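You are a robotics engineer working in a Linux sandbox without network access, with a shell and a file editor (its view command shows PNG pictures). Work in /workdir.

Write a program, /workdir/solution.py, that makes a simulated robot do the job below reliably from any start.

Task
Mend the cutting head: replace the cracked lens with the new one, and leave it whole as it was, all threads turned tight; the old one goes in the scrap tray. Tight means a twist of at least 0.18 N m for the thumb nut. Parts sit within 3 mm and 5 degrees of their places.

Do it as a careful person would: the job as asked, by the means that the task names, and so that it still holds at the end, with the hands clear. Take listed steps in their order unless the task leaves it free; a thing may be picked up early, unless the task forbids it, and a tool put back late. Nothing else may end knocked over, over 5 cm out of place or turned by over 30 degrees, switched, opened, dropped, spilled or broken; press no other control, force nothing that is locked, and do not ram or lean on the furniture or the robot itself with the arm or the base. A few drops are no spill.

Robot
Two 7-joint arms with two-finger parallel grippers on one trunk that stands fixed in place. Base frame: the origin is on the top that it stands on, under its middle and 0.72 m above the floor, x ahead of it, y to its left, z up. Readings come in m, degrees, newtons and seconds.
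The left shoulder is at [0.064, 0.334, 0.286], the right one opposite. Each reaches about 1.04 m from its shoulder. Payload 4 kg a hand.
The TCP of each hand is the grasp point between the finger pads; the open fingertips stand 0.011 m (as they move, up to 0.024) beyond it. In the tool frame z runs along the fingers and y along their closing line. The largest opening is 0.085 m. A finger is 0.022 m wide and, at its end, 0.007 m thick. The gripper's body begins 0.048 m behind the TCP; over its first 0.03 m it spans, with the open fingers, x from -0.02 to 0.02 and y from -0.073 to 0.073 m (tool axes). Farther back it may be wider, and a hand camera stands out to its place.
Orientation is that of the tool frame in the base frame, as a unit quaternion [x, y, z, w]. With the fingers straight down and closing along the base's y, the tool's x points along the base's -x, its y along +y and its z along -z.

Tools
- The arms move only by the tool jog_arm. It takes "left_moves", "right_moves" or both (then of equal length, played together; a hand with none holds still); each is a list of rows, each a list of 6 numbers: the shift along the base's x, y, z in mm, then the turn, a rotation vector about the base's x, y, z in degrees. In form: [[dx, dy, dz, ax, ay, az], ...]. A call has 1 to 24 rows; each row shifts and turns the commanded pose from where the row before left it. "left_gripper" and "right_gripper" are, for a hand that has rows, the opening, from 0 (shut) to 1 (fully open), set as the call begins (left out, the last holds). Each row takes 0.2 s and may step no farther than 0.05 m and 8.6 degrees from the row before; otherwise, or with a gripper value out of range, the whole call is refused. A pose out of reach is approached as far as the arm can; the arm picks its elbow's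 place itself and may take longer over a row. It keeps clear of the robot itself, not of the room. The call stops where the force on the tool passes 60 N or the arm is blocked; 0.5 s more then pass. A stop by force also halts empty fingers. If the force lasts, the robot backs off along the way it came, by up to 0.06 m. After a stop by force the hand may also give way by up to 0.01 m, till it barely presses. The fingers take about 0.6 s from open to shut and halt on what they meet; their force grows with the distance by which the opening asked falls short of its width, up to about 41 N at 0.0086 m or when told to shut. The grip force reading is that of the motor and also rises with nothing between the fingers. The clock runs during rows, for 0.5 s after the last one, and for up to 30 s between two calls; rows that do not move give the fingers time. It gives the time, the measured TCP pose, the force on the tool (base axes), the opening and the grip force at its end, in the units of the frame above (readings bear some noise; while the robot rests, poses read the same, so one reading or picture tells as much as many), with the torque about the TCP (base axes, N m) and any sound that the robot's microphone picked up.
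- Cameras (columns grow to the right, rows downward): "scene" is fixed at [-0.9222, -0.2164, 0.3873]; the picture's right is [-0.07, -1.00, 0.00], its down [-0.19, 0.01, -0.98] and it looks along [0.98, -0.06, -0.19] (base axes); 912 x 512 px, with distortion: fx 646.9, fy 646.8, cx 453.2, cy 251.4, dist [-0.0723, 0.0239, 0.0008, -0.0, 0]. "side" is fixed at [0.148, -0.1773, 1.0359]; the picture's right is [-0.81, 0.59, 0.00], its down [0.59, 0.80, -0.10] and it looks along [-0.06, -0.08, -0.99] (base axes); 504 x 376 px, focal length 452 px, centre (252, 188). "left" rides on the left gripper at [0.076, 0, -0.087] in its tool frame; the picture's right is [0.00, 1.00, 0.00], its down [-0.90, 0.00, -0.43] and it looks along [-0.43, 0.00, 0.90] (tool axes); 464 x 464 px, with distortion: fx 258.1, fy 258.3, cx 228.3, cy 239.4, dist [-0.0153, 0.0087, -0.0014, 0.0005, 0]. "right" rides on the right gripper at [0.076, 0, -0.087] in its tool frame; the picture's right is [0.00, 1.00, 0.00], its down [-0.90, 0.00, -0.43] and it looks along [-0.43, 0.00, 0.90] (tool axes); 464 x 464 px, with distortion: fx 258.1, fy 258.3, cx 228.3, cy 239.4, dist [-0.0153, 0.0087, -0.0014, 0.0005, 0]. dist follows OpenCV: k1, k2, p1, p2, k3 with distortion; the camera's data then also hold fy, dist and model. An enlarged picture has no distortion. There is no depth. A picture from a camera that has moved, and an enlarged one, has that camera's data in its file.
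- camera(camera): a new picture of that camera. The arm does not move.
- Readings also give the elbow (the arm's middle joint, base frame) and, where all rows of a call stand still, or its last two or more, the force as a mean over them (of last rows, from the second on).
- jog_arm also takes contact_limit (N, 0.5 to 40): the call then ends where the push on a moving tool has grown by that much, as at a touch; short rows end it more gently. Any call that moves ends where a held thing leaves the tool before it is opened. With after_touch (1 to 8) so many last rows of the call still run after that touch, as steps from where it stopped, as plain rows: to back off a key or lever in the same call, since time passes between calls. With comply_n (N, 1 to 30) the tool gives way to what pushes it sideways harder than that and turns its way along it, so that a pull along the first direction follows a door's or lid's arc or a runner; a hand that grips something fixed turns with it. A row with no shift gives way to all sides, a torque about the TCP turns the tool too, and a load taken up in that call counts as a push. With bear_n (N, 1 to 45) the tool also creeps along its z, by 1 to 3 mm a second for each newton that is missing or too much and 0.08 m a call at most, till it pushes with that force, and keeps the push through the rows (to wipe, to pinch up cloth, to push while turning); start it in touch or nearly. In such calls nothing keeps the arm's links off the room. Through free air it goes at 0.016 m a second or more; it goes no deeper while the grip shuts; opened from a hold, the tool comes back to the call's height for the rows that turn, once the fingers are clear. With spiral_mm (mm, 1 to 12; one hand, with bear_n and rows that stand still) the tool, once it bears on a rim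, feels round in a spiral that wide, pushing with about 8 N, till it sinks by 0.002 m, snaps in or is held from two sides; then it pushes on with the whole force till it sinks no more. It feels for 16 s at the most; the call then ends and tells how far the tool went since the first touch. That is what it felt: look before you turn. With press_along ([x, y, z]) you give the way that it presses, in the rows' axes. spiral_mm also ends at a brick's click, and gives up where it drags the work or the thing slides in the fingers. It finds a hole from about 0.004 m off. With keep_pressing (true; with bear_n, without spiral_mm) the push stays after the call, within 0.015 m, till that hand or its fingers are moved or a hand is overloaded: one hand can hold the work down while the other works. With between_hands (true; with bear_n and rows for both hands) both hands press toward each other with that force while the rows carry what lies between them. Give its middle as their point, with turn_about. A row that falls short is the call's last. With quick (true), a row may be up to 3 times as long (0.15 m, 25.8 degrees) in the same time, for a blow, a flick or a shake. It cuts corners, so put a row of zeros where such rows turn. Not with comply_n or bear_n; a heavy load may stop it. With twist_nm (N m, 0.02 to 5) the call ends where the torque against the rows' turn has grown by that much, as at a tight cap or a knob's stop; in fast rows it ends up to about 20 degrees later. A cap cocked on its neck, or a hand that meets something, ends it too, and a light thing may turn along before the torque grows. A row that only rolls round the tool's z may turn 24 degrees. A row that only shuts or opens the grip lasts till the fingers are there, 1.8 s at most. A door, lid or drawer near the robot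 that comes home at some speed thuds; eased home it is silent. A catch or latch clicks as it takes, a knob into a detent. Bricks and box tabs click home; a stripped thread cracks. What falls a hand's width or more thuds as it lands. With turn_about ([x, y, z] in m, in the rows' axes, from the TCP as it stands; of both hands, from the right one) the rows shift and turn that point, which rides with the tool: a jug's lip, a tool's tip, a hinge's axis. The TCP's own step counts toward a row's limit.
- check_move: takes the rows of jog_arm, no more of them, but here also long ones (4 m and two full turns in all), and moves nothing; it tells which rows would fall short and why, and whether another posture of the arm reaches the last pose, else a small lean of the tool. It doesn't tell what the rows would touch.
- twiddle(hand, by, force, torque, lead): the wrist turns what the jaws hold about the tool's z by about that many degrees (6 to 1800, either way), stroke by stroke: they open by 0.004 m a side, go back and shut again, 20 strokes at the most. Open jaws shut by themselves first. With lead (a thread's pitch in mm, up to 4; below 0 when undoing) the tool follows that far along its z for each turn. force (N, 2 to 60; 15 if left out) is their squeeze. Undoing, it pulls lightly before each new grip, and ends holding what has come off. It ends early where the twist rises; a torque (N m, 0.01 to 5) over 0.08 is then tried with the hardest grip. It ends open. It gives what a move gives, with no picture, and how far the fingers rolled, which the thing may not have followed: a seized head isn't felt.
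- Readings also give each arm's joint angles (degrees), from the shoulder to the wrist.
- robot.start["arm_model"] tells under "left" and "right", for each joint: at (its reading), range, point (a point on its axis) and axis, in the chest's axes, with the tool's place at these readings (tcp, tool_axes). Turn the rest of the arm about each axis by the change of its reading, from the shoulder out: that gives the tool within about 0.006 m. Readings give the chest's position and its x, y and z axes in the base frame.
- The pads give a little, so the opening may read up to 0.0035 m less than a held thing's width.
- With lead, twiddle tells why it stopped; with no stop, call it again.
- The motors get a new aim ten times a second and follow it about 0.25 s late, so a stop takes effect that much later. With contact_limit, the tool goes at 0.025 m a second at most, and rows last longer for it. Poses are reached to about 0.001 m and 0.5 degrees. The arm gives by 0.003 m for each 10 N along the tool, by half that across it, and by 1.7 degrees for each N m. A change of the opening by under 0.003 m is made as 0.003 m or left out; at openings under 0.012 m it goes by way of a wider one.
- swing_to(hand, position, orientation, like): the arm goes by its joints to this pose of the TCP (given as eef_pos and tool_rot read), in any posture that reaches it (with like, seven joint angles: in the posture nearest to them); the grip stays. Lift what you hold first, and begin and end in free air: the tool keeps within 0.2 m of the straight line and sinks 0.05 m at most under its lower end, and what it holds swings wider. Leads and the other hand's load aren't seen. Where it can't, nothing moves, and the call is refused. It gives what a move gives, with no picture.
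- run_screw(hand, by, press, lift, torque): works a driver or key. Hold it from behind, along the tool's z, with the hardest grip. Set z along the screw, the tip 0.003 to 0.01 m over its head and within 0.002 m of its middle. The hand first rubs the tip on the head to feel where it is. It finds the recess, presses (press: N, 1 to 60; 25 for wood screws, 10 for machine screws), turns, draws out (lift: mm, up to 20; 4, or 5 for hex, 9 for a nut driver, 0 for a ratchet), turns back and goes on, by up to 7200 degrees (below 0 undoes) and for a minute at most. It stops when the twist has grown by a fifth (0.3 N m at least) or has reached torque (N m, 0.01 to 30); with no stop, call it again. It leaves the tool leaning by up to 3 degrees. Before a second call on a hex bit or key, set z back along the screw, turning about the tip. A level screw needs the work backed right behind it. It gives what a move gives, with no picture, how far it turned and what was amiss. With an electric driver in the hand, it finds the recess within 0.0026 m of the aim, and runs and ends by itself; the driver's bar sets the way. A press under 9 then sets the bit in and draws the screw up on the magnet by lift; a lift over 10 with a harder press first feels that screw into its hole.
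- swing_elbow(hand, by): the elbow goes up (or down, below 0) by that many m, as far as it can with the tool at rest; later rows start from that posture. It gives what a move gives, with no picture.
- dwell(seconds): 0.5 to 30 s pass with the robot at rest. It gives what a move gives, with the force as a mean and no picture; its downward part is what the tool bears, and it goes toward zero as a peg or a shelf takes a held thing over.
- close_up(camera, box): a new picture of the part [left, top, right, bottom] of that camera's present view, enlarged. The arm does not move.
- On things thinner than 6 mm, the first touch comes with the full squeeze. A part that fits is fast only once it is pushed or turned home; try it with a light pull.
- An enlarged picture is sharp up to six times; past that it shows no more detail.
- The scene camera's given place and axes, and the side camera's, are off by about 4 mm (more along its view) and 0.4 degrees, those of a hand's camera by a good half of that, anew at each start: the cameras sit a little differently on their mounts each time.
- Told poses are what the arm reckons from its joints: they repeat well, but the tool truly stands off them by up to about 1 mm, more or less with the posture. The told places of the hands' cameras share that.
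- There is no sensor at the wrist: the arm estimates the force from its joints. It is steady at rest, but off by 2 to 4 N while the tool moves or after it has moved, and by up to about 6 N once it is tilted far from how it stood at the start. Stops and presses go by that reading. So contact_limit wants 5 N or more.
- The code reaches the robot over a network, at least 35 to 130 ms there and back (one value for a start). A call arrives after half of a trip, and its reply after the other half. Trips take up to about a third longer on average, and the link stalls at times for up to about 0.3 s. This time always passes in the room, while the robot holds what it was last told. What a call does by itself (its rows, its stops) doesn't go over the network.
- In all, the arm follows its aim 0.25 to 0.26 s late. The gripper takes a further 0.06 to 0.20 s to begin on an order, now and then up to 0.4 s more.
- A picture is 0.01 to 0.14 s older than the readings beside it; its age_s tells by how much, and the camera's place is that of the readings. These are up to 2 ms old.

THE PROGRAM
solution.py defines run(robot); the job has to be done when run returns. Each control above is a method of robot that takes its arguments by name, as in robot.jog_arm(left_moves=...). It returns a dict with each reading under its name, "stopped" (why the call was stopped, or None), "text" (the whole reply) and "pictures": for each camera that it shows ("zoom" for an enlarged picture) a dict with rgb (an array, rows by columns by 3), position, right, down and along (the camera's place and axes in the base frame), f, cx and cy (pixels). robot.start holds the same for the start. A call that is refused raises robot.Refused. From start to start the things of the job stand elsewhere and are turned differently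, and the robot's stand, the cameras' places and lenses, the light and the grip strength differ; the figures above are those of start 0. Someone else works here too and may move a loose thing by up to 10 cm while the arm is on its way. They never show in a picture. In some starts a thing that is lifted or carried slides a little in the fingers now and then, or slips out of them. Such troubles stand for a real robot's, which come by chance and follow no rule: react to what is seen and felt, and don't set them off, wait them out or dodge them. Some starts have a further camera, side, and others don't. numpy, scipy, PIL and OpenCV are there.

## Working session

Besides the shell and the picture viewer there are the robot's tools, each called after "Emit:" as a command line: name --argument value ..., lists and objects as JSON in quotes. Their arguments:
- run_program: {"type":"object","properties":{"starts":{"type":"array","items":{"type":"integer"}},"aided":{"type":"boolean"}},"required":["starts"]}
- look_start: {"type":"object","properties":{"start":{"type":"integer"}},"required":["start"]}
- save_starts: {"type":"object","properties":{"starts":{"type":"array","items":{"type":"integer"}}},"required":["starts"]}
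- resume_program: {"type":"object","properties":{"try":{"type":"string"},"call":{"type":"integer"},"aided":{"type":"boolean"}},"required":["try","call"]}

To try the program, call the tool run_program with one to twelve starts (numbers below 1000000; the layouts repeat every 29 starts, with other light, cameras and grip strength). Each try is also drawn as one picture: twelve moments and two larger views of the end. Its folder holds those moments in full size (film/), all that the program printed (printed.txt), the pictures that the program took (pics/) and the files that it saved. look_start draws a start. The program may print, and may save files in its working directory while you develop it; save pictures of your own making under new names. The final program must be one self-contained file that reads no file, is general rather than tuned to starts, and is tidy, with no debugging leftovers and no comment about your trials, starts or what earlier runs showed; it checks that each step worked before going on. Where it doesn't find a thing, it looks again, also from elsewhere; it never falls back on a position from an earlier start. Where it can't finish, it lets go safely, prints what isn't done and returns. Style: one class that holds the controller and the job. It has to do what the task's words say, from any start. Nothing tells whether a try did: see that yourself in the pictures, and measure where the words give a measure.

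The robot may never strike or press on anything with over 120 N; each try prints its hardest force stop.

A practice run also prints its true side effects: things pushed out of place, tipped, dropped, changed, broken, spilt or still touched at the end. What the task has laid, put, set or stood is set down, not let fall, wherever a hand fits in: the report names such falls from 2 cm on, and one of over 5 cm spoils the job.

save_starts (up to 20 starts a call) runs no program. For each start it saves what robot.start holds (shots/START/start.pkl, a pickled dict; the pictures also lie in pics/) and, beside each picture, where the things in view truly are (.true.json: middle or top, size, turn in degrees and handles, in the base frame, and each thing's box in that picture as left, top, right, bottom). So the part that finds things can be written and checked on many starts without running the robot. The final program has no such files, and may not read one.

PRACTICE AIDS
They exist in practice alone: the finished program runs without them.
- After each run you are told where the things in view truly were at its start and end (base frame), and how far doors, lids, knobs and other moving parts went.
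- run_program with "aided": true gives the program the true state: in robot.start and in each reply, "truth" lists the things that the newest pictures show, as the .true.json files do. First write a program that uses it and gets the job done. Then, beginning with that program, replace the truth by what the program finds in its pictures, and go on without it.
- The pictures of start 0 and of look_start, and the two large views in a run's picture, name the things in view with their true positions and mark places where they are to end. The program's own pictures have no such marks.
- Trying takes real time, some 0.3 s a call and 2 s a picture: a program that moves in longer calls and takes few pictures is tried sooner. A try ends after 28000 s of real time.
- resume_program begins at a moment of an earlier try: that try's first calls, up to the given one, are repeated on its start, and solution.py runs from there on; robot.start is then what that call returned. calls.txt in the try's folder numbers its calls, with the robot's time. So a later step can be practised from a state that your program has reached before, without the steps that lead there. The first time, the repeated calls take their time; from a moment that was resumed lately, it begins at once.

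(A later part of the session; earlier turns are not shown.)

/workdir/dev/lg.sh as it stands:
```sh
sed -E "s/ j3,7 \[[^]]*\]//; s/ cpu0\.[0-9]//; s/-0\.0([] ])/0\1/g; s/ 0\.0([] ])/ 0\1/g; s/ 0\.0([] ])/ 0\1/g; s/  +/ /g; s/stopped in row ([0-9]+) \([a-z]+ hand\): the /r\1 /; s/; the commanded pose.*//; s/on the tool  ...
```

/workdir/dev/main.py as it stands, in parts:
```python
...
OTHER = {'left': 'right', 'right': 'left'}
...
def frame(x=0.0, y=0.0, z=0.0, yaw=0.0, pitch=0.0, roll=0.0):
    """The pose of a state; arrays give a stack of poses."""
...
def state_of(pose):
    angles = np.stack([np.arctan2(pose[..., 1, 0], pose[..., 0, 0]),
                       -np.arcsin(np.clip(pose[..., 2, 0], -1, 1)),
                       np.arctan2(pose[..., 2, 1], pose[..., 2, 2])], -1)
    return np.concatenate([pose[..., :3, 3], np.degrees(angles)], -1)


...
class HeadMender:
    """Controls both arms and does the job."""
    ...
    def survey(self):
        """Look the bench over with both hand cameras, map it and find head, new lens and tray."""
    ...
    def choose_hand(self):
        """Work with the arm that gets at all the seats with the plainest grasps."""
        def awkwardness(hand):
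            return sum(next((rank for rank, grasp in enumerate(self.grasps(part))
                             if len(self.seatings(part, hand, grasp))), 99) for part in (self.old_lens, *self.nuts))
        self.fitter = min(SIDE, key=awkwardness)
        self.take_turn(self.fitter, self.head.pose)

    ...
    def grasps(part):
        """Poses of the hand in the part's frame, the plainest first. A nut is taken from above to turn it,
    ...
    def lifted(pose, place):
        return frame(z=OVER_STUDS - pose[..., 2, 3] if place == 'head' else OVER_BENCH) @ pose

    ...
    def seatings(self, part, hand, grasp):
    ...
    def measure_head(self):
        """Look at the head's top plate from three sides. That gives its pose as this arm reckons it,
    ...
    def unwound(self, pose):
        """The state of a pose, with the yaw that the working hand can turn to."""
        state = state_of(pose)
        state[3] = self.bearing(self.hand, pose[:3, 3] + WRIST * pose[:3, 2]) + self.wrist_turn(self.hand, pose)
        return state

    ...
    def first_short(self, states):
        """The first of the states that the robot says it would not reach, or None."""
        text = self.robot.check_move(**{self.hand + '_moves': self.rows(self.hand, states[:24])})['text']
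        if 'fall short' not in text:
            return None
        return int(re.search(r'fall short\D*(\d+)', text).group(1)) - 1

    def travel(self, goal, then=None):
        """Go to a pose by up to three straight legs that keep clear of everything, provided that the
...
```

Emit:
run_program --starts '[2030,2032,2038,2040,2043,2047,2048,2049,2054,2056,2036,2042]' --aided true

```text
start 2030: the program ran to its end; ended at 928 s after 755 calls; force stops 0; side effects: none; picture: runs/034_start2030/film.png
truly, at the start (base frame, m): new lens middle [0.023, -0.177, 0.006], turned 125.0 degrees; spacer plate middle [0.177, -0.276, 0.053], turned -45.0 degrees; window cell middle [0.177, -0.276, 0.064], turned -45.0 degrees; nozzle block middle [0.177, -0.276, 0.086], turned -45.0 degrees; thumb nut middle [0.153, -0.252, 0.101], turned -45.0 degrees; thumb nut middle [0.201, -0.3, 0.101], turned -45.0 degrees; cracked lens middle [0.177, -0.276, 0.042], turned -45.0 degrees; scrap top [0.308, -0.414, 0.004], turned -81.0 degrees; scrap tray middle [0.308, -0.414, 0.015], turned -81.0 degrees; leaflet middle [0.275, 0.002, 0.133], turned -38.0 degrees
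truly, at the end (base frame, m): new lens middle [0.177, -0.276, 0.042], turned 135.0 degrees; spacer plate middle [0.177, -0.276, 0.053], turned -45.0 degrees; window cell middle [0.177, -0.276, 0.064], turned -45.0 degrees; nozzle block middle [0.177, -0.276, 0.086], turned -45.0 degrees; thumb nut middle [0.153, -0.252, 0.101], turned -93.0 degrees; thumb nut middle [0.201, -0.3, 0.101], turned -148.0 degrees; cracked lens middle [0.307, -0.413, 0.01], turned -80.0 degrees; scrap top [0.308, -0.414, 0.004], turned -81.0 degrees; leaflet middle [0.275, 0.002, 0.133], turned -38.0 degrees
The cutting head is mended.

start 2032: the program ran to its end; ended at 977 s after 767 calls; force stops 0; side effects: none; picture: runs/034_start2032/film.png
truly, at the start (base frame, m): new lens middle [0.092, -0.187, 0.006], turned -124.0 degrees; spacer plate middle [0.177, -0.276, 0.053], turned -45.0 degrees; window cell middle [0.177, -0.276, 0.064], turned -45.0 degrees; nozzle block middle [0.177, -0.276, 0.086], turned -45.0 degrees; thumb nut middle [0.153, -0.252, 0.101], turned -45.0 degrees; thumb nut middle [0.201, -0.3, 0.101], turned -45.0 degrees; cracked lens middle [0.177, -0.276, 0.042], turned -45.0 degrees; scrap top [0.31, -0.364, 0.004], turned -78.0 degrees; leaflet middle [0.348, -0.026, 0.133], turned -28.0 degrees; scrap tray middle [0.31, -0.364, 0.015], turned -78.0 degrees
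truly, at the end (base frame, m): new lens middle [0.177, -0.276, 0.042], turned -45.0 degrees; spacer plate middle [0.177, -0.276, 0.053], turned -45.0 degrees; window cell middle [0.178, -0.276, 0.064], turned -45.0 degrees; nozzle block middle [0.177, -0.275, 0.086], turned -45.0 degrees; thumb nut middle [0.153, -0.252, 0.101], turned -11.0 degrees; thumb nut middle [0.201, -0.3, 0.101], turned -118.0 degrees; cracked lens middle [0.308, -0.362, 0.01], turned -78.0 degrees; scrap top [0.31, -0.364, 0.004], turned -78.0 degrees; leaflet middle [0.348, -0.026, 0.133], turned -28.0 degrees
The cutting head is mended.

start 2038: the program ran to its end; ended at 798 s after 605 calls; force stops 0; side effects: none; picture: runs/034_start2038/film.png
truly, at the start (base frame, m): new lens middle [0.413, -0.087, 0.006], turned 49.0 degrees; spacer plate middle [0.42, 0.07, 0.053], turned 90.0 degrees; window cell middle [0.42, 0.07, 0.064], turned 90.0 degrees; nozzle block middle [0.42, 0.07, 0.086], turned 90.0 degrees; thumb nut middle [0.42, 0.036, 0.101], turned 90.0 degrees; thumb nut middle [0.42, 0.104, 0.101], turned 90.0 degrees; cracked lens middle [0.42, 0.07, 0.042], turned 90.0 degrees; scrap top [0.453, 0.276, 0.004], turned 57.0 degrees; leaflet middle [0.172, 0.025, 0.133], turned 87.0 degrees; scrap tray middle [0.453, 0.276, 0.015], turned 57.0 degrees
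truly, at the end (base frame, m): new lens middle [0.42, 0.07, 0.042], turned 90.0 degrees; spacer plate middle [0.42, 0.07, 0.053], turned 90.0 degrees; window cell middle [0.42, 0.07, 0.064], turned 90.0 degrees; nozzle block middle [0.42, 0.07, 0.086], turned 90.0 degrees; thumb nut middle [0.42, 0.036, 0.101], turned 91.0 degrees; thumb nut middle [0.42, 0.104, 0.101], turned 106.0 degrees; cracked lens middle [0.452, 0.272, 0.01], turned -123.0 degrees; scrap top [0.453, 0.276, 0.004], turned 57.0 degrees; scrap tray middle [0.453, 0.276, 0.015], turned 57.0 degrees; leaflet middle [0.172, 0.025, 0.133], turned 87.0 degrees
The cutting head is mended.

start 2040: the program ran to its end; ended at 1042 s after 810 calls; force stops 0; side effects: none; picture: runs/034_start2040/film.png
truly, at the start (base frame, m): new lens middle [0.1, -0.208, 0.006], turned 58.0 degrees; spacer plate middle [0.177, -0.276, 0.053], turned -45.0 degrees; window cell middle [0.177, -0.276, 0.064], turned -45.0 degrees; nozzle block middle [0.177, -0.276, 0.086], turned -45.0 degrees; thumb nut middle [0.153, -0.252, 0.101], turned -45.0 degrees; thumb nut middle [0.201, -0.3, 0.101], turned -45.0 degrees; cracked lens middle [0.177, -0.276, 0.042], turned -45.0 degrees; scrap top [0.408, -0.381, 0.004], turned -28.0 degrees; leaflet middle [0.334, -0.039, 0.133], turned -46.0 degrees; scrap tray middle [0.408, -0.381, 0.015], turned -28.0 degrees
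truly, at the end (base frame, m): new lens middle [0.177, -0.277, 0.042], turned -45.0 degrees; spacer plate middle [0.177, -0.276, 0.053], turned -45.0 degrees; window cell middle [0.177, -0.276, 0.064], turned -45.0 degrees; nozzle block middle [0.177, -0.276, 0.086], turned -45.0 degrees; thumb nut middle [0.153, -0.252, 0.101], turned -98.0 degrees; thumb nut middle [0.201, -0.3, 0.101], turned -143.0 degrees; cracked lens middle [0.397, -0.375, 0.01], turned -58.0 degrees; scrap top [0.408, -0.381, 0.004], turned -28.0 degrees; leaflet middle [0.332, -0.038, 0.133], turned -47.0 degrees
The cutting head is mended.

start 2043: the program ran to its end; ended at 937 s after 756 calls; force stops 0; side effects: none; picture: runs/034_start2043/film.png
truly, at the start (base frame, m): new lens middle [0.042, -0.184, 0.006], turned 2.0 degrees; spacer plate middle [0.177, -0.276, 0.053], turned -45.0 degrees; window cell middle [0.177, -0.276, 0.064], turned -45.0 degrees; nozzle block middle [0.177, -0.276, 0.086], turned -45.0 degrees; thumb nut middle [0.153, -0.252, 0.101], turned -45.0 degrees; thumb nut middle [0.201, -0.3, 0.101], turned -45.0 degrees; cracked lens middle [0.177, -0.276, 0.042], turned -45.0 degrees; scrap top [0.292, -0.442, 0.004], turned -34.0 degrees; leaflet middle [0.422, -0.183, 0.133], turned -60.0 degrees; scrap tray middle [0.292, -0.442, 0.015], turned -34.0 degrees
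truly, at the end (base frame, m): new lens middle [0.176, -0.276, 0.042], turned 135.0 degrees; spacer plate middle [0.177, -0.276, 0.053], turned -45.0 degrees; window cell middle [0.177, -0.276, 0.064], turned -45.0 degrees; nozzle block middle [0.177, -0.276, 0.086], turned -45.0 degrees; thumb nut middle [0.153, -0.252, 0.101], turned -89.0 degrees; thumb nut middle [0.201, -0.3, 0.101], turned -135.0 degrees; cracked lens middle [0.295, -0.442, 0.01], turned 117.0 degrees; scrap top [0.292, -0.442, 0.004], turned -34.0 degrees
The cutting head is mended.

start 2047: the program ran to its end; ended at 1010 s after 778 calls; force stops 0; side effects: none; picture: runs/034_start2047/film.png
truly, at the start (base frame, m): new lens middle [0.162, -0.37, 0.006], turned -173.0 degrees; spacer plate middle [0.177, -0.276, 0.053], turned -45.0 degrees; window cell middle [0.177, -0.276, 0.064], turned -45.0 degrees; nozzle block middle [0.177, -0.276, 0.086], turned -45.0 degrees; thumb nut middle [0.153, -0.252, 0.101], turned -45.0 degrees; thumb nut middle [0.201, -0.3, 0.101], turned -45.0 degrees; cracked lens middle [0.177, -0.276, 0.042], turned -45.0 degrees; scrap top [0.269, -0.481, 0.004], turned -57.0 degrees; leaflet middle [0.37, -0.158, 0.133], turned -32.0 degrees; scrap tray middle [0.269, -0.481, 0.015], turned -57.0 degrees
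truly, at the end (base frame, m): new lens middle [0.177, -0.276, 0.042], turned 135.0 degrees; spacer plate middle [0.177, -0.276, 0.053], turned -45.0 degrees; window cell middle [0.177, -0.276, 0.064], turned -45.0 degrees; nozzle block middle [0.177, -0.276, 0.086], turned -45.0 degrees; thumb nut middle [0.153, -0.252, 0.101], turned -109.0 degrees; thumb nut middle [0.201, -0.3, 0.101], turned -118.0 degrees; cracked lens middle [0.27, -0.479, 0.01], turned 123.0 degrees; scrap top [0.269, -0.481, 0.004], turned -57.0 degrees
The cutting head is mended.

start 2048: the program ran to its end; ended at 1038 s after 833 calls; force stops 0; side effects: none; picture: runs/034_start2048/film.png
truly, at the start (base frame, m): new lens middle [0.258, -0.326, 0.006], turned -134.0 degrees; spacer plate middle [0.177, -0.276, 0.053], turned -45.0 degrees; window cell middle [0.177, -0.276, 0.064], turned -45.0 degrees; nozzle block middle [0.177, -0.276, 0.086], turned -45.0 degrees; thumb nut middle [0.153, -0.252, 0.101], turned -45.0 degrees; thumb nut middle [0.201, -0.3, 0.101], turned -45.0 degrees; cracked lens middle [0.177, -0.276, 0.042], turned -45.0 degrees; scrap top [0.352, -0.437, 0.004], turned -19.0 degrees; leaflet middle [0.359, -0.055, 0.133], turned -56.0 degrees; scrap tray middle [0.352, -0.437, 0.015], turned -19.0 degrees
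truly, at the end (base frame, m): new lens middle [0.176, -0.276, 0.042], turned 135.0 degrees; spacer plate middle [0.177, -0.276, 0.053], turned -45.0 degrees; window cell middle [0.177, -0.276, 0.064], turned -45.0 degrees; nozzle block middle [0.177, -0.276, 0.086], turned 135.0 degrees; thumb nut middle [0.153, -0.252, 0.101], turned -86.0 degrees; thumb nut middle [0.201, -0.3, 0.101], turned -135.0 degrees; cracked lens middle [0.353, -0.437, 0.01], turned 132.0 degrees; scrap top [0.352, -0.437, 0.004], turned -19.0 degrees; leaflet middle [0.359, -0.055, 0.133], turned -56.0 degrees
The cutting head is mended.

start 2049: the program ran to its end; ended at 945 s after 787 calls; force stops 0; side effects: none; picture: runs/034_start2049/film.png
truly, at the start (base frame, m): new lens middle [0.236, -0.2, 0.006], turned -46.0 degrees; spacer plate middle [0.177, -0.276, 0.053], turned -45.0 degrees; window cell middle [0.177, -0.276, 0.064], turned -45.0 degrees; nozzle block middle [0.177, -0.276, 0.086], turned -45.0 degrees; thumb nut middle [0.153, -0.252, 0.101], turned -45.0 degrees; thumb nut middle [0.201, -0.3, 0.101], turned -45.0 degrees; cracked lens middle [0.177, -0.276, 0.042], turned -45.0 degrees; scrap top [0.305, -0.471, 0.004], turned -56.0 degrees; leaflet middle [0.304, -0.004, 0.133], turned -61.0 degrees; scrap tray middle [0.305, -0.471, 0.015], turned -56.0 degrees
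truly, at the end (base frame, m): new lens middle [0.177, -0.276, 0.042], turned -45.0 degrees; spacer plate middle [0.177, -0.276, 0.053], turned -45.0 degrees; window cell middle [0.177, -0.276, 0.064], turned -45.0 degrees; nozzle block middle [0.177, -0.276, 0.086], turned -45.0 degrees; thumb nut middle [0.153, -0.252, 0.101], turned -111.0 degrees; thumb nut middle [0.201, -0.3, 0.101], turned -76.0 degrees; cracked lens middle [0.298, -0.457, 0.01], turned 93.0 degrees; scrap top [0.305, -0.47, 0.004], turned -56.0 degrees; leaflet middle [0.304, -0.004, 0.133], turned -61.0 degrees
The cutting head is mended.

start 2054: the program ran to its end; ended at 986 s after 779 calls; force stops 0; side effects: none; picture: runs/034_start2054/film.png
truly, at the start (base frame, m): new lens middle [0.03, -0.104, 0.006], turned 134.0 degrees; spacer plate middle [0.177, -0.276, 0.053], turned -45.0 degrees; window cell middle [0.177, -0.276, 0.064], turned -45.0 degrees; nozzle block middle [0.177, -0.276, 0.086], turned -45.0 degrees; thumb nut middle [0.153, -0.252, 0.101], turned -45.0 degrees; thumb nut middle [0.201, -0.3, 0.101], turned -45.0 degrees; cracked lens middle [0.177, -0.276, 0.042], turned -45.0 degrees; scrap top [0.252, -0.472, 0.004], turned -67.0 degrees; leaflet middle [0.388, -0.096, 0.133], turned -49.0 degrees; scrap tray middle [0.252, -0.472, 0.015], turned -67.0 degrees
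truly, at the end (base frame, m): new lens middle [0.176, -0.276, 0.042], turned 135.0 degrees; spacer plate middle [0.178, -0.276, 0.053], turned -45.0 degrees; window cell middle [0.177, -0.276, 0.064], turned -45.0 degrees; nozzle block middle [0.177, -0.276, 0.086], turned -45.0 degrees; thumb nut middle [0.153, -0.252, 0.101], turned -91.0 degrees; thumb nut middle [0.201, -0.3, 0.101], turned -139.0 degrees; cracked lens middle [0.246, -0.462, 0.01], turned 113.0 degrees; scrap top [0.252, -0.472, 0.004], turned -67.0 degrees
The cutting head is mended.

start 2056: the program ran to its end; ended at 907 s after 759 calls; force stops 0; side effects: none; picture: runs/034_start2056/film.png
truly, at the start (base frame, m): new lens middle [0.15, -0.128, 0.006], turned -54.0 degrees; spacer plate middle [0.177, -0.276, 0.053], turned -45.0 degrees; window cell middle [0.177, -0.276, 0.064], turned -45.0 degrees; nozzle block middle [0.177, -0.276, 0.086], turned -45.0 degrees; thumb nut middle [0.153, -0.252, 0.101], turned -45.0 degrees; thumb nut middle [0.201, -0.3, 0.101], turned -45.0 degrees; cracked lens middle [0.177, -0.276, 0.042], turned -45.0 degrees; scrap top [0.212, -0.446, 0.004], turned -54.0 degrees; leaflet middle [0.3, 0.003, 0.133], turned -38.0 degrees; scrap tray middle [0.212, -0.446, 0.015], turned -54.0 degrees
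truly, at the end (base frame, m): new lens middle [0.177, -0.276, 0.042], turned -45.0 degrees; spacer plate middle [0.177, -0.276, 0.053], turned -45.0 degrees; window cell middle [0.176, -0.276, 0.064], turned -45.0 degrees; nozzle block middle [0.177, -0.276, 0.086], turned -45.0 degrees; thumb nut middle [0.153, -0.252, 0.101], turned -94.0 degrees; thumb nut middle [0.201, -0.3, 0.101], turned -136.0 degrees; cracked lens middle [0.205, -0.436, 0.01], turned -84.0 degrees; scrap top [0.212, -0.446, 0.004], turned -54.0 degrees; leaflet middle [0.3, 0.003, 0.133], turned -38.0 degrees
The cutting head is mended.

start 2036: the program ran to its end; ended at 944 s after 789 calls; force stops 0; side effects: none; picture: runs/034_start2036/film.png
truly, at the start (base frame, m): new lens middle [0.114, -0.146, 0.006], turned 104.0 degrees; spacer plate middle [0.177, -0.276, 0.053], turned -45.0 degrees; window cell middle [0.177, -0.276, 0.064], turned -45.0 degrees; nozzle block middle [0.177, -0.276, 0.086], turned -45.0 degrees; thumb nut middle [0.153, -0.252, 0.101], turned -45.0 degrees; thumb nut middle [0.201, -0.3, 0.101], turned -45.0 degrees; cracked lens middle [0.177, -0.276, 0.042], turned -45.0 degrees; scrap top [0.326, -0.474, 0.004], turned -28.0 degrees; leaflet middle [0.455, -0.17, 0.133], turned -41.0 degrees; scrap tray middle [0.326, -0.474, 0.015], turned -28.0 degrees
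truly, at the end (base frame, m): new lens middle [0.176, -0.275, 0.042], turned 135.0 degrees; spacer plate middle [0.177, -0.276, 0.053], turned -45.0 degrees; window cell middle [0.177, -0.276, 0.064], turned -45.0 degrees; nozzle block middle [0.177, -0.276, 0.086], turned -45.0 degrees; thumb nut middle [0.153, -0.252, 0.101], turned -94.0 degrees; thumb nut middle [0.201, -0.3, 0.101], turned -136.0 degrees; cracked lens middle [0.326, -0.472, 0.01], turned 121.0 degrees; scrap top [0.326, -0.474, 0.004], turned -28.0 degrees
The cutting head is mended.

start 2042: the program ran to its end; ended at 1013 s after 768 calls; force stops 0; side effects: none; picture: runs/034_start2042/film.png
truly, at the start (base frame, m): new lens middle [0.017, -0.181, 0.006], turned -14.0 degrees; spacer plate middle [0.177, -0.276, 0.053], turned -45.0 degrees; window cell middle [0.177, -0.276, 0.064], turned -45.0 degrees; nozzle block middle [0.177, -0.276, 0.086], turned -45.0 degrees; thumb nut middle [0.153, -0.252, 0.101], turned -45.0 degrees; thumb nut middle [0.201, -0.3, 0.101], turned -45.0 degrees; cracked lens middle [0.177, -0.276, 0.042], turned -45.0 degrees; scrap top [0.274, -0.5, 0.004], turned -69.0 degrees; leaflet middle [0.434, -0.159, 0.133], turned -58.0 degrees; scrap tray middle [0.274, -0.5, 0.015], turned -69.0 degrees
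truly, at the end (base frame, m): new lens middle [0.177, -0.276, 0.042], turned -45.0 degrees; spacer plate middle [0.177, -0.276, 0.053], turned -45.0 degrees; window cell middle [0.176, -0.276, 0.064], turned -45.0 degrees; nozzle block middle [0.177, -0.275, 0.086], turned -45.0 degrees; thumb nut middle [0.153, -0.252, 0.101], turned 22.0 degrees; thumb nut middle [0.201, -0.3, 0.101], turned -135.0 degrees; cracked lens middle [0.269, -0.489, 0.01], turned 111.0 degrees; scrap top [0.274, -0.5, 0.004], turned -69.0 degrees
The cutting head is mended.
```

```bash
cd /workdir; cp dev/main.py dev/main_034.py; cp dev/main.py solution.py; grep -c slipped runs/034_*/log.txt | tr '\n' ' '; grep -h "turned down" runs/034_*/log.txt | awk '{printf "%s ",$9}'; echo; sh dev/lg.sh runs/034_start2040/log.txt | grep "> \|STOP\|Stopped\|slipped" | grep -v "> fit\|measure_grasp\|q0.[0-3]" | cut -c1-125 | sed -n 4,62p
```

```text
runs/034_start2030/log.txt:1 runs/034_start2032/log.txt:0 runs/034_start2036/log.txt:0 runs/034_start2038/log.txt:2 runs/034_start2040/log.txt:1 runs/034_start2042/log.txt:1 runs/034_start2043/log.txt:0 runs/034_start2047/log.txt:0 runs/034_start2048/log.txt:0 runs/034_start2049/log.txt:0 runs/034_start2054/log.txt:1 runs/034_start2056/log.txt:0 0.24 0.24 0.24 0.24 0.19 0.23 0.24 0.24 0.24 0.27 0.26 0.26 0.23 0.23 0.25 0.24 0.23 0.23 0.23 0.23 0.24 0.24 0.24 0.24 
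 > measure_head [176.5 -275.5 0 134.7 0 0] cam [1.6 -0.3 -2.1]
 > approach first thumb nut -> bench via bench grasp [0.0 0 44.8 0 0 0]
 > pick first thumb nut True
 > locate p17 first thumb nut [249.8 -200.4 0 -75.3 0 0] q1.00 TRUE [250 -200] z0 yaw-180 tilt0
 > put first thumb nut bench now bench
 > approach second thumb nut -> bench via bench grasp [0.0 0 44.8 0 0 0]
 > pick second thumb nut True
 > locate p18 second thumb nut [301.3 -276.7 0 -75.3 0 0] q0.94 TRUE [301 -276] z0 yaw-146 tilt0
 > put second thumb nut bench now bench
 > approach nozzle block -> bench via bench grasp [0.0 0 26.5 0 0 0]
 > pick nozzle block True
#296 378s l lower<set_down [175.1 -125.2 26.5 -45.0 0.1 0] F [-2.3 0.1 0.8] T-0.21 w35.3 e59 STOP r12 force 
 > locate p19 nozzle block [175.4 -125.2 0 -45.2 0 0] q0.94 TRUE [176 -126] z0 yaw-45 tilt0
 > put nozzle block bench now bench
 > approach window cell -> bench via bench grasp [0.0 0 26.5 0 0 0]
 > pick window cell True
 > locate p20 window cell [62.5 -137.5 0 -135.1 0 0] q1.00 TRUE [62 -138] z0 yaw-135 tilt0
 > put window cell bench now bench
 > approach spacer plate -> bench via bench grasp [0.0 0 26.5 0 0 0]
 > pick spacer plate True
#324 430s l lower<set_down [488.0 25.0 27.9 -45.3 -0.2 -0.2] F [-0.4 -0.4 2.0] T-0.29 w35.3 e57 STOP r12 force 
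#325 431s l lower<set_down [488.4 24.8 27.7 -45.2 -0.1 0] F [-1.2 -1.0 0.7] T-0.04 w35.3 e57 STOP r1 force 
 > locate p21 spacer plate [488.1 24.5 0 -45.2 0 0] q1.00 TRUE [489 25] z0 yaw-45 tilt0
 > put spacer plate bench now bench cpu1.3
 > approach cracked lens -> tray via tray grasp [-1.7 0 27.6 0 -6.0 0]
 > pick cracked lens True
 > locate p22 scrap tray [407.6 -381.0 0 151.6 0 0] q0.87 TRUE [408 -381] z0 yaw-28 tilt0
#341 459s l lower<set_down [394.5 -372.5 40.2 -58.0 -12.0 0.1] F [-1.7 0.5 1.5] T-0.24 w35.3 e40 STOP r12 force 
 > locate p23 scrap tray [407.7 -381.4 0 151.6 0 0] q1.00 TRUE [408 -381] z0 yaw-28 tilt0
 > locate p24 cracked lens [396.5 -375.1 4.0 -58.1 0 0] q1.00 TRUE [397 -375] z4 yaw-58 tilt0
 > put cracked lens tray now tray
 > approach new lens -> head via head grasp [-30.0 0 26.5 0 0 0]
 > locate p25 new lens [99.8 -207.9 0 -122.7 0 0] q1.00 TRUE [100 -208] z0 yaw58 tilt0
 > pick new lens True
 > travel FAILED [155.4 -254.2 136.5 -45.3 0 0]
#357 477s l follow<travel [180.6 -156.5 137.7 -123.2 -0.2 0.3] F [-1.6 0.1 0.3] T-0.27 w0.0 e61 STOP r7 held thing left the t
The new lens has slipped out of the fingers.
 > put new lens head now None
 > locate p27 new lens [218.5 -184.0 0 32.3 0 0] q1.00 
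 > locate p27 new lens [210.0 -197.8 18.1 -157.2 0 90.0] q-0.11 
 > search new lens
 > approach new lens -> head via head grasp [-30.0 0 26.5 0 0 0]
 > locate p28 new lens [218.5 -183.9 0 32.3 0 0] q1.00 
 > pick new lens True
#383 534s l rise<leave [163.3 -261.7 81.7 -45.7 -1.6 -0.3] F [-0.2 -0.6 -0.5] T-0.21 w43.9 e38 STOP the left upper arm leant 
 > locate p30 new lens [176.5 -276.2 36.1 -45.5 0 0] q0.99 
 > put new lens head now head
 > approach spacer plate -> head via head grasp [0.0 0 26.5 0 0 0]
 > locate p31 spacer plate [488.2 24.8 0 -45.3 0 0] q1.00 
 > pick spacer plate True
 > locate p33 spacer plate [176.8 -276.1 48.0 -45.3 0 0] q0.97 TRUE [177 -276] z48 yaw-45 tilt0
 > put spacer plate head now head
 > approach window cell -> head via head grasp [0.0 0 26.5 0 0 0]
 > locate p34 window cell [62.5 -137.6 0 -135.1 0 0] q1.00 TRUE [62 -138] z0 yaw-135 tilt0
 > pick window cell True
 > locate p36 window cell [176.6 -275.4 58.1 -45.6 0 0] q0.97 TRUE [177 -276] z58 yaw-45 tilt0
 > put window cell head now head
 > approach nozzle block -> head via head grasp [0.0 0 26.5 0 0 0]
 > pick nozzle block False
```

```bash
cd /workdir; grep -E "^#(34[89]|35[0-9]|36[0-9]|37[0-9]|38[0-9]) " runs/034_start2040/log.txt | cut -c1-260; grep -h "leant" runs/0[23]*/log.txt | cut -c1-260; echo; grep -h " l " runs/0{27,29,31,34}_*/log.txt | grep -o "[a-z_]*<[a-z_]* .* e[0-9]*" | awk '{e=substr($NF,2)+0; if(e<=41) print $1,e}' | sort | uniq -c | sort -k3,3n | head -30; sh dev/lg.sh runs/034_start2040/log.txt | grep -B6 -A22 "pick nozzle block False" | cut -c1-150
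```

```text
#348 467s l follow<travel [118.0 -182.3 81.1 -122.8 -0.1 0.5] F [1.2 -0.8 0.7] T-0.15 w44.3 j3,7 [-27 19] e59  
#349 pic 25 left zoom<inspect
#350 468s l glide<align [116.1 -183.1 81.6 -122.6 -0.2 -0.3] F [1.2 -0.7 0.7] T-0.32 w44.3 j3,7 [-28 20] e58  
#351 469s l glide<align [115.9 -183.0 82.0 -122.7 -0.1 -0.2] F [1.0 -0.7 0.5] T-0.31 w44.3 j3,7 [-28 20] e58  
#352 472s l lower<pick [116.0 -182.8 26.0 -122.8 0.2 0.1] F [0.0 0.0 0.8] T-0.23 w44.3 j3,7 [-25 17] e56  
#353 473s l grip<take_hold [115.9 -182.9 27.0 -122.6 0.1 0.1] F [0.8 0.9 2.5] T-0.28 w35.3 j3,7 [-25 17] e56  
#354 475s l rise<pick [116.3 -182.5 82.5 -122.6 0.1 0.2] F [-0.1 -0.9 -2.3] T-0.26 w35.3 j3,7 [-27 19] e58  
#355 check(first_short<travel) 13 rows: left hand would fall short: row 13 (row 13: the arm would meet the robot's body; short by 0.069 m and 0.0 degrees; no clear posture reaches the last pose from here; it does with the tool turned by [-15.0, 0.0, 0.0] degre
#357 477s l follow<travel [180.6 -156.5 137.7 -123.2 -0.2 0.3] F [-1.6 0.1 0.3] T-0.27 w0.0 j3,7 [-30 29] e61 STOP stopped in row 7 (left hand): the held thing left the tool; the commanded pose is now the measured one
#358 478s l grip<release [180.6 -156.5 137.4 -123.2 -0.2 0.3] F [-1.8 0.1 0.3] T-0.41 w44.3 j3,7 [-30 29] e61  
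#359 pic 26 left look<search
#360 pic 27 left zoom<find
#362 484s l follow<travel [192.4 -200.1 81.4 32.4 -0.0 -0.0] F [-0.8 1.3 0.8] T-0.24 w44.3 j3,7 [12 -100] e58  
#363 pic 28 left zoom<inspect
#364 485s l glide<align [192.6 -200.2 81.4 32.3 -0.1 0.1] F [-0.3 1.0 0.3] T-0.23 w44.3 j3,7 [12 -100] e58  
#365 486s l glide<align [193.6 -200.2 81.5 32.4 -0.0 0.1] F [-0.9 0.3 0.7] T-0.31 w44.3 j3,7 [12 -100] e58  
#366 486s l glide<align [193.5 -200.2 81.4 32.3 -0.0 0.1] F [-0.9 0.4 0.6] T-0.30 w44.3 j3,7 [12 -100] e58  
#367 489s l lower<pick [193.6 -200.0 26.2 32.3 -0.1 0.1] F [-0.1 -0.8 -0.2] T-0.11 w44.3 j3,7 [11 -99] e55  
#368 491s l grip<take_hold [193.5 -200.1 27.4 32.4 0.1 -0.2] F [-0.4 0.3 2.0] T-0.20 w35.6 j3,7 [11 -99] e56  
#369 493s l rise<pick [192.5 -200.2 82.4 32.3 0.1 -0.1] F [-0.5 -0.8 -1.8] T-0.42 w35.6 j3,7 [12 -100] e58  
#371 497s l follow<travel [155.9 -253.1 135.9 -45.6 -0.2 -0.1] F [-1.2 0.2 -1.7] T-0.19 w35.6 j3,7 [-8 -39] e57  
#372 pic 29 left zoom<measure_grasp
#373 498s l glide<align [155.0 -254.9 136.9 -45.1 -0.0 -0.1] F [-1.2 0.7 -1.6] T-0.42 w35.6 j3,7 [-8 -40] e57  
#374 498s l glide<align [156.4 -254.9 136.7 -45.1 -0.0 -0.1] F [-0.9 0.1 -1.2] T-0.30 w35.6 j3,7 [-8 -40] e57  
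#375 499s l glide<align [156.3 -255.0 136.3 -45.6 0.4 0.1] F [-0.2 -0.7 -1.7] T-0.22 w35.6 j3,7 [-8 -39] e57  
#376 500s l glide<align [155.0 -254.8 133.3 -45.6 0.5 0.2] F [0.1 -0.7 -0.4] T-0.10 w35.6 j3,7 [-8 -39] e57  left hand out of reach, approached as far as the arm can: row 1 (row 1: the arm would meet the robot's body; short by 0.009 m and 0.0 degrees)
#377 501s l glide<align [155.2 -254.8 132.5 -45.6 0.5 0.2] F [-0.2 -0.5 -0.2] T-0.08 w35.6 j3,7 [-8 -39] e57  left hand out of reach, approached as far as the arm can: row 1 (row 1: the arm would meet the robot's body; short by 0.007 m and 1.0 degrees)
#378 502s l glide<align [155.2 -254.8 132.5 -45.6 0.5 0.2] F [-0.2 -0.6 -0.2] T-0.08 w35.6 j3,7 [-8 -39] e57  left hand out of reach, approached as far as the arm can: row 1 (row 1: the arm would meet the robot's body; short by 0.008 m and 1.0 degrees)
#379 504s l lower<thread_on [155.2 -254.7 132.2 -45.1 0.1 -0.0] F [-1.7 -0.6 0.3] T-0.31 w35.6 j3,7 [-8 -40] e57  
#380 527s l thread_on<leave [155.7 -255.5 63.0 -45.4 0.2 0.2] F [-1.9 9.0 9.0] T0.06 w35.6 j3,7 [-23 -49] e53  left hand out of reach, approached as far as the arm can: row 1, 2, 3 (row 1: the arm would meet the robot's body; short by 0.0 m and 0.0 degrees) th
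#381 527s l lower<thread_on [155.7 -255.5 63.0 -45.4 0.2 0.2] F [-1.8 10.8 12.5] T0.00 w35.6 j3,7 [-23 -49] e53  
#382 529s l grip<release [155.7 -255.5 62.9 -45.4 0.3 0.0] F [-0.6 -1.2 -0.6] T-0.31 w43.9 j3,7 [-23 -49] e53  
#383 534s l rise<leave [163.3 -261.7 81.7 -45.7 -1.6 -0.3] F [-0.2 -0.6 -0.5] T-0.21 w43.9 j3,7 [-85 -75] e38 STOP the left upper arm leant on something, up to 63 N hardest press of base, trunk or arm so far: 61 N stops so far: 1 stopped in row 2 (left hand): 
#384 pic 30 left zoom<inspect
#385 537s l raise_elbow<travel [163.4 -262.0 81.9 -45.7 -1.7 -0.4] F [-0.8 -0.3 1.4] T-0.14 w43.9 j3,7 [-10 -41] e55  left hand out of reach, approached as far as the arm can: row 1 hardest press of base, trunk or arm so far: 61 N stops so far: 1
#387 543s l follow<travel [454.6 25.5 345.3 -45.2 -0.6 -0.5] F [-0.4 -0.6 -0.8] T-0.22 w43.9 j3,7 [-9 5] e66  hardest press of base, trunk or arm so far: 61 N stops so far: 1
#388 546s l follow<travel [489.5 21.7 81.9 -45.4 -0.6 -0.4] F [-1.3 -0.2 0.9] T-0.19 w43.9 j3,7 [-7 6] e59  hardest press of base, trunk or arm so far: 61 N stops so far: 1
#389 pic 31 left zoom<inspect
#676 808s l lower<set_down [198.2 -151.2 50.2 -45.3 44.2 -0.6] F [0.9 -0.2 -1.4] T-0.11 w25.6 j3,7 [-53 -39]  the left upper arm leant on something, up to 53 N hardest press of base, trunk or arm so far: 58 N
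#677 811s l rise<leave [196.8 -146.8 97.5 -44.9 45.2 -0.5] F [1.8 0.5 -3.0] T0.07 w25.6 j3,7 [-55 -42]  the left upper arm leant on something, up to 53 N hardest press of base, trunk or arm so far: 58 N
#383 534s l rise<leave [163.3 -261.7 81.7 -45.7 -1.6 -0.3] F [-0.2 -0.6 -0.5] T-0.21 w43.9 j3,7 [-85 -75] e38 STOP the left upper arm leant on something, up to 63 N hardest press of base, trunk or arm so far: 61 N stops so far: 1 stopped in row 2 (left hand): 

      1 rise<leave 38
      2 grip<release 38
      3 lower<set_down 38
      7 lower<set_down 39
      8 grip<release 39
      1 rise<leave 40
      2 follow<travel 40
      3 grip<take_hold 40
      3 lower<pick 40
      4 glide<align 40
      4 grip<release 40
      6 lower<set_down 40
      1 grip<take_hold 41
      1 lower<pick 41
      2 grip<release 41
      2 lower<set_down 41
      3 raise_elbow<follow 41
      9 rise<leave 41
     11 glide<align 41
     12 follow<travel 41
#426 603s l rise<leave [176.6 -274.6 135.3 -45.6 0 0.3] F [-0.3 0.5 -2.0] T-0.24 w44.3 e55 hardest press of base, trunk or arm so far: 61 N stops so f
 > locate p36 window cell [176.6 -275.4 58.1 -45.6 0 0] q0.97 TRUE [177 -276] z58 yaw-45 tilt0
 > put window cell head now head
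#429 606s l follow<travel [175.3 -125.1 81.5 -44.9 -0.1 0.1] F [-0.4 -1.2 -0.1] T-0.21 w44.3 e62 hardest press of base, trunk or arm so far: 61 N stop
 > approach nozzle block -> head via head grasp [0.0 0 26.5 0 0 0]
 > locate p37 nozzle block [175.4 -125.2 0 -45.2 0 0] q0.00 TRUE [179 -61] z0 yaw-47 tilt0
 > pick nozzle block False
 > locate p39 nozzle block [294.1 -112.8 0 127.7 0 0] q0.00 TRUE [179 -61] z0 yaw-47 tilt0
 > locate p39 nozzle block [259.8 -131.8 22.9 132.4 0 126.4] q0.00 TRUE [179 -61] z0 yaw-47 tilt0
 > locate p40 nozzle block [217.9 -49.0 0 132.5 0 0] q0.00 TRUE [179 -61] z0 yaw-47 tilt0
 > locate p40 nozzle block [206.9 -54.7 22.9 125.5 0 126.4] q0.00 TRUE [179 -61] z0 yaw-47 tilt0
 > locate p41 nozzle block [274.5 -72.5 0 65.3 0 0] q0.00 TRUE [179 -61] z0 yaw-47 tilt0
 > locate p41 nozzle block [268.5 -74.4 18.1 54.1 0 90.0] q-0.00 TRUE [179 -61] z0 yaw-47 tilt0
 > locate p42 nozzle block [179.0 -60.5 0 133.0 0 0] q0.00 TRUE [179 -61] z0 yaw-47 tilt0
 > locate p42 nozzle block [188.2 -68.4 22.9 -47.1 0 126.4] q0.00 TRUE [179 -61] z0 yaw-47 tilt0
 > locate p43 nozzle block [195.8 29.4 0 93.6 0 0] q0.00 TRUE [179 -61] z0 yaw-47 tilt0
 > locate p43 nozzle block [225.0 -16.0 22.9 -88.9 0 126.4] q0.00 TRUE [179 -61] z0 yaw-47 tilt0
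#438 614s l follow<travel [134.6 -126.0 200.5 -0.7 0 -0.5] F [-0.2 0.6 -0.4] T-0.34 w44.3 e66 hardest press of base, trunk or arm so far: 61 N stops s
 > locate p45 nozzle block [178.9 -60.8 0 132.9 0 0] q0.94 TRUE [179 -61] z0 yaw-47 tilt0
 > locate p45 nozzle block [186.7 -63.8 22.9 -47.1 0 126.4] q0.00 TRUE [179 -61] z0 yaw-47 tilt0
 > search nozzle block cpu7.1
 > approach nozzle block -> head via None grasp 
#442 617s l follow<travel [138.7 -61.0 199.9 1.9 0.1 -0.1] F [-1.0 -0.8 -0.2] T-0.19 w44.3 e68 hardest press of base, trunk or arm so far: 61 N stops 
 > locate p47 nozzle block [178.6 -60.6 0 133.0 0 0] q0.96 TRUE [179 -61] z0 yaw-47 tilt0
 > locate p47 nozzle block [178.4 -60.6 33.0 -47.0 -0.5 -179.6] q0.00 TRUE [179 -61] z0 yaw-47 tilt0
 > search nozzle block cpu1.3
 > approach nozzle block -> head via None grasp 
#445 620s l grip<push [138.7 -60.3 199.1 1.8 0.1 0.1] F [-0.5 -0.9 0.3] T-0.23 w0.0 e68 hardest press of base, trunk or arm so far: 61 N stops so far:
#447 624s l follow<travel [206.8 -59.3 104.1 -60.2 24.9 0.2] F [-1.5 -0.3 0.1] T-0.19 w0.0 e58 hardest press of base, trunk or arm so far: 61 N stops 
```

```bash
cd /workdir; cp dev/main.py solution.py; cat >> solution.py <<'EOF'

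def run(robot):
    m=HeadMender(robot); m.survey(); m.choose_hand(); m.measure_head(); h=m.hand
    S=lambda p:(state_of(p)*[1e3,1e3,1e3,1,1,1]).round().astype(int).tolist()
    m.travel(frame(.19,-.26,.18,-45))
    def margin(p):
        s=m.unwound(p); w=m.shoulder[OTHER[h]][:2]-s[:2]; w/=np.linalg.norm(w)
        k=m.first_short(np.array([s+np.r_[w*d*.001,0,0,0,0] for d in range(-3,21)]))
        return None if k is None else k-3
    for part in (m.old_lens,*m.nuts):
        out=[]
        for g in m.grasps(part)[:5 if part.is_nut else 30]:
            for seat in m.seatings(part,h,g):
                out.append((S(g)[0],S(g)[4],S(seat@g)[3],margin(m.lifted(seat,'head')@g),margin(seat@g)))
        print(part.name,out)
EOF
grep -l "out of reach" runs/0{27,29,31,34}_*/log.txt | wc -l;  grep -h "out of reach" runs/0{27,29,31,34}_*/log.txt | awk '{print $4}' | sort | uniq -c
```

```text
12
      3 glide<align
      7 raise_elbow<follow
     11 raise_elbow<regrip
     13 raise_elbow<travel
      1 thread_on<leave
```

Emit:
run_program --starts '[2040,2054]' --aided true

```text
start 2040: the program ran to its end; ended at 58 s after 196 calls; force stops 0; side effects: none; picture: runs/035_start2040/film.png
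truly, at the start (base frame, m): new lens middle [0.1, -0.208, 0.006], turned 58.0 degrees; spacer plate middle [0.177, -0.276, 0.053], turned -45.0 degrees; window cell middle [0.177, -0.276, 0.064], turned -45.0 degrees; nozzle block middle [0.177, -0.276, 0.086], turned -45.0 degrees; thumb nut middle [0.153, -0.252, 0.101], turned -45.0 degrees; thumb nut middle [0.201, -0.3, 0.101], turned -45.0 degrees; cracked lens middle [0.177, -0.276, 0.042], turned -45.0 degrees; scrap top [0.408, -0.381, 0.004], turned -28.0 degrees; leaflet middle [0.334, -0.039, 0.133], turned -46.0 degrees; scrap tray middle [0.408, -0.381, 0.015], turned -28.0 degrees
truly, at the end (base frame, m): new lens middle [0.1, -0.208, 0.006], turned 58.0 degrees; spacer plate middle [0.177, -0.276, 0.053], turned -45.0 degrees; window cell middle [0.177, -0.276, 0.064], turned -45.0 degrees; nozzle block middle [0.177, -0.276, 0.086], turned -45.0 degrees; thumb nut middle [0.153, -0.252, 0.101], turned -45.0 degrees; thumb nut middle [0.201, -0.3, 0.101], turned -45.0 degrees; cracked lens middle [0.177, -0.276, 0.042], turned -45.0 degrees; scrap top [0.408, -0.381, 0.004], turned -28.0 degrees; leaflet middle [0.334, -0.039, 0.133], turned -46.0 degrees; scrap tray middle [0.408, -0.381, 0.015], turned -28.0 degrees
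cracked lens [(0, 0, -45, None, 9), (0, 0, 135, -3, -3), (-2, -6, -45, None, 5), (-2, -6, 135, -3, -3), (2, 6, -45, None, 14), (2, 6, 135, -3, -3), (-12, 0, -45, None, 4), (-12, 0, 135, -3, -3), (12, 0, -45, None, 16), (12, 0, 135, -3, -3), (-3, -12, -45, 5, 3), (-3, -12, 135, -3, -3), (3, 12, -45, None, None), (3, 12, 135, -3, -3), (-14, -6, -45, None, 2), (-14, -6, 135, -3, -3), (10, -6, -45, None, 10), (10, -6, 135, -3, -3), (-10, 6, -45, None, 7), (-10, 6, 135, -3, -3), (14, 6, -45, None, None), (14, 6, 135, -3, -3), (-22, 0, -45, 5, 2), (-22, 0, 135, -3, -3), (22, 0, -45, None, None), (22, 0, 135, -3, -3), (-5, -18, -45, 3, 2), (-5, -18, 135, -3, -3), (5, 18, -45, None, None), (5, 18, 135, -3, -3), (-15, -12, -45, 4, 2), (-15, -12, 135, -3, -3), (9, -12, -45, 9, 6), (9, -12, 135, -3, -3), (-9, 12, -45, 14, 12), (-9, 12, 135, -3, -3), (15, 12, -45, None, None), (15, 12, 135, -3, -3), (-30, 0, -45, 4, 2), (-30, 0, 135, -3, -3), (30, 0, -45, None, None), (30, 0, 135, -3, -3), (-24, -6, -45, 4, 2), (-24, -6, 135, -3, -3), (20, -6, -45, 17, 15), (20, -6, 135, -3, -3), (-20, 6, -45, None, 4), (-20, 6, 135, -3, -3), (24, 6, -45, None, None), (24, 6, 135, -3, -3), (-17, -18, -45, 4, 2), (7, -18, -45, 5, 3), (7, -18, 135, -3, -3), (-7, 18, -45, 19, 19), (-7, 18, 135, -3, -3), (17, 18, 135, -3, -3), (-32, -6, -45, 4, 2), (-32, -6, 135, -3, -3)]
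first thumb nut [(0, 0, 27, 16, 16), (0, 0, 2, 18, 20), (0, 0, 52, 14, 15), (2, 6, 22, None, None), (2, 6, -3, None, None), (2, 6, 47, None, None), (3, 12, 7, None, None), (3, 12, -18, None, None), (3, 12, 32, None, None)]
second thumb nut [(0, 0, -32, None, None), (0, 0, -57, None, None), (0, 0, -7, None, None), (-2, -6, -35, None, None), (-2, -6, -60, None, 19), (-2, -6, -10, None, None), (2, 6, -30, None, None), (2, 6, -55, None, None), (2, 6, -5, None, None), (-3, -12, -125, None, None), (-3, -12, -150, None, None), (-3, -12, -100, None, None), (3, 12, 15, None, None), (3, 12, -10, None, None), (3, 12, 40, None, None)]

start 2054: the program ran to its end; ended at 62 s after 195 calls; force stops 0; side effects: none; picture: runs/035_start2054/film.png
truly, at the start (base frame, m): new lens middle [0.03, -0.104, 0.006], turned 134.0 degrees; spacer plate middle [0.177, -0.276, 0.053], turned -45.0 degrees; window cell middle [0.177, -0.276, 0.064], turned -45.0 degrees; nozzle block middle [0.177, -0.276, 0.086], turned -45.0 degrees; thumb nut middle [0.153, -0.252, 0.101], turned -45.0 degrees; thumb nut middle [0.201, -0.3, 0.101], turned -45.0 degrees; cracked lens middle [0.177, -0.276, 0.042], turned -45.0 degrees; scrap top [0.252, -0.472, 0.004], turned -67.0 degrees; leaflet middle [0.388, -0.096, 0.133], turned -49.0 degrees; scrap tray middle [0.252, -0.472, 0.015], turned -67.0 degrees
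truly, at the end (base frame, m): new lens middle [0.03, -0.104, 0.006], turned 134.0 degrees; spacer plate middle [0.177, -0.276, 0.053], turned -45.0 degrees; window cell middle [0.177, -0.276, 0.064], turned -45.0 degrees; nozzle block middle [0.177, -0.276, 0.086], turned -45.0 degrees; thumb nut middle [0.153, -0.252, 0.101], turned -45.0 degrees; thumb nut middle [0.201, -0.3, 0.101], turned -45.0 degrees; cracked lens middle [0.177, -0.276, 0.042], turned -45.0 degrees; scrap top [0.252, -0.472, 0.004], turned -67.0 degrees; leaflet middle [0.388, -0.096, 0.133], turned -49.0 degrees; scrap tray middle [0.252, -0.472, 0.015], turned -67.0 degrees
cracked lens [(0, 0, -45, None, 9), (0, 0, 135, -3, -3), (-2, -6, -45, None, 5), (-2, -6, 135, -3, -3), (2, 6, -45, None, 14), (2, 6, 135, -3, -3), (-12, 0, -45, None, 4), (-12, 0, 135, -3, -3), (12, 0, -45, None, 16), (12, 0, 135, -3, -3), (-3, -12, -45, 5, 3), (-3, -12, 135, -3, -3), (3, 12, -45, None, None), (3, 12, 135, -3, -3), (-14, -6, -45, None, 2), (-14, -6, 135, -3, -3), (10, -6, -45, None, 10), (10, -6, 135, -3, -3), (-10, 6, -45, None, 7), (-10, 6, 135, -3, -3), (14, 6, -45, None, None), (14, 6, 135, -3, -3), (-22, 0, -45, 5, 2), (-22, 0, 135, -3, -3), (22, 0, -45, None, None), (22, 0, 135, -3, -3), (-5, -18, -45, 3, 2), (-5, -18, 135, -3, -3), (5, 18, -45, None, None), (5, 18, 135, -3, -3), (-15, -12, -45, 4, 2), (-15, -12, 135, -3, -3), (9, -12, -45, 9, 6), (9, -12, 135, -3, -3), (-9, 12, -45, 14, 12), (-9, 12, 135, -3, -3), (15, 12, -45, None, None), (15, 12, 135, -3, -3), (-30, 0, -45, 4, 2), (-30, 0, 135, -3, -3), (30, 0, -45, None, None), (30, 0, 135, -3, -3), (-24, -6, -45, 4, 2), (-24, -6, 135, -3, -3), (20, -6, -45, 17, 15), (20, -6, 135, -3, -3), (-20, 6, -45, None, 4), (-20, 6, 135, -3, -3), (24, 6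, -45, None, None), (24, 6, 135, -3, -3), (-17, -18, -45, 4, 2), (7, -18, -45, 5, 4), (7, -18, 135, -3, -3), (-7, 18, -45, 19, 19), (-7, 18, 135, -3, -3), (17, 18, 135, -3, -3), (-32, -6, -45, 4, 2), (-32, -6, 135, -3, -3)]
first thumb nut [(0, 0, 27, 15, 16), (0, 0, 2, 18, 20), (0, 0, 52, 14, 15), (2, 6, 22, None, None), (2, 6, -3, None, None), (2, 6, 47, None, None), (3, 12, 7, None, None), (3, 12, -18, None, None), (3, 12, 32, None, None)]
second thumb nut [(0, 0, -32, None, None), (0, 0, -57, None, None), (0, 0, -7, None, None), (-2, -6, -35, None, None), (-2, -6, -60, None, 19), (-2, -6, -10, None, None), (2, 6, -32, None, None), (2, 6, -57, None, None), (2, 6, -7, None, None), (-3, -12, -122, None, None), (-3, -12, -147, None, None), (-3, -12, -97, None, None), (3, 12, 15, None, None), (3, 12, -10, None, None), (3, 12, 40, None, None)]
```

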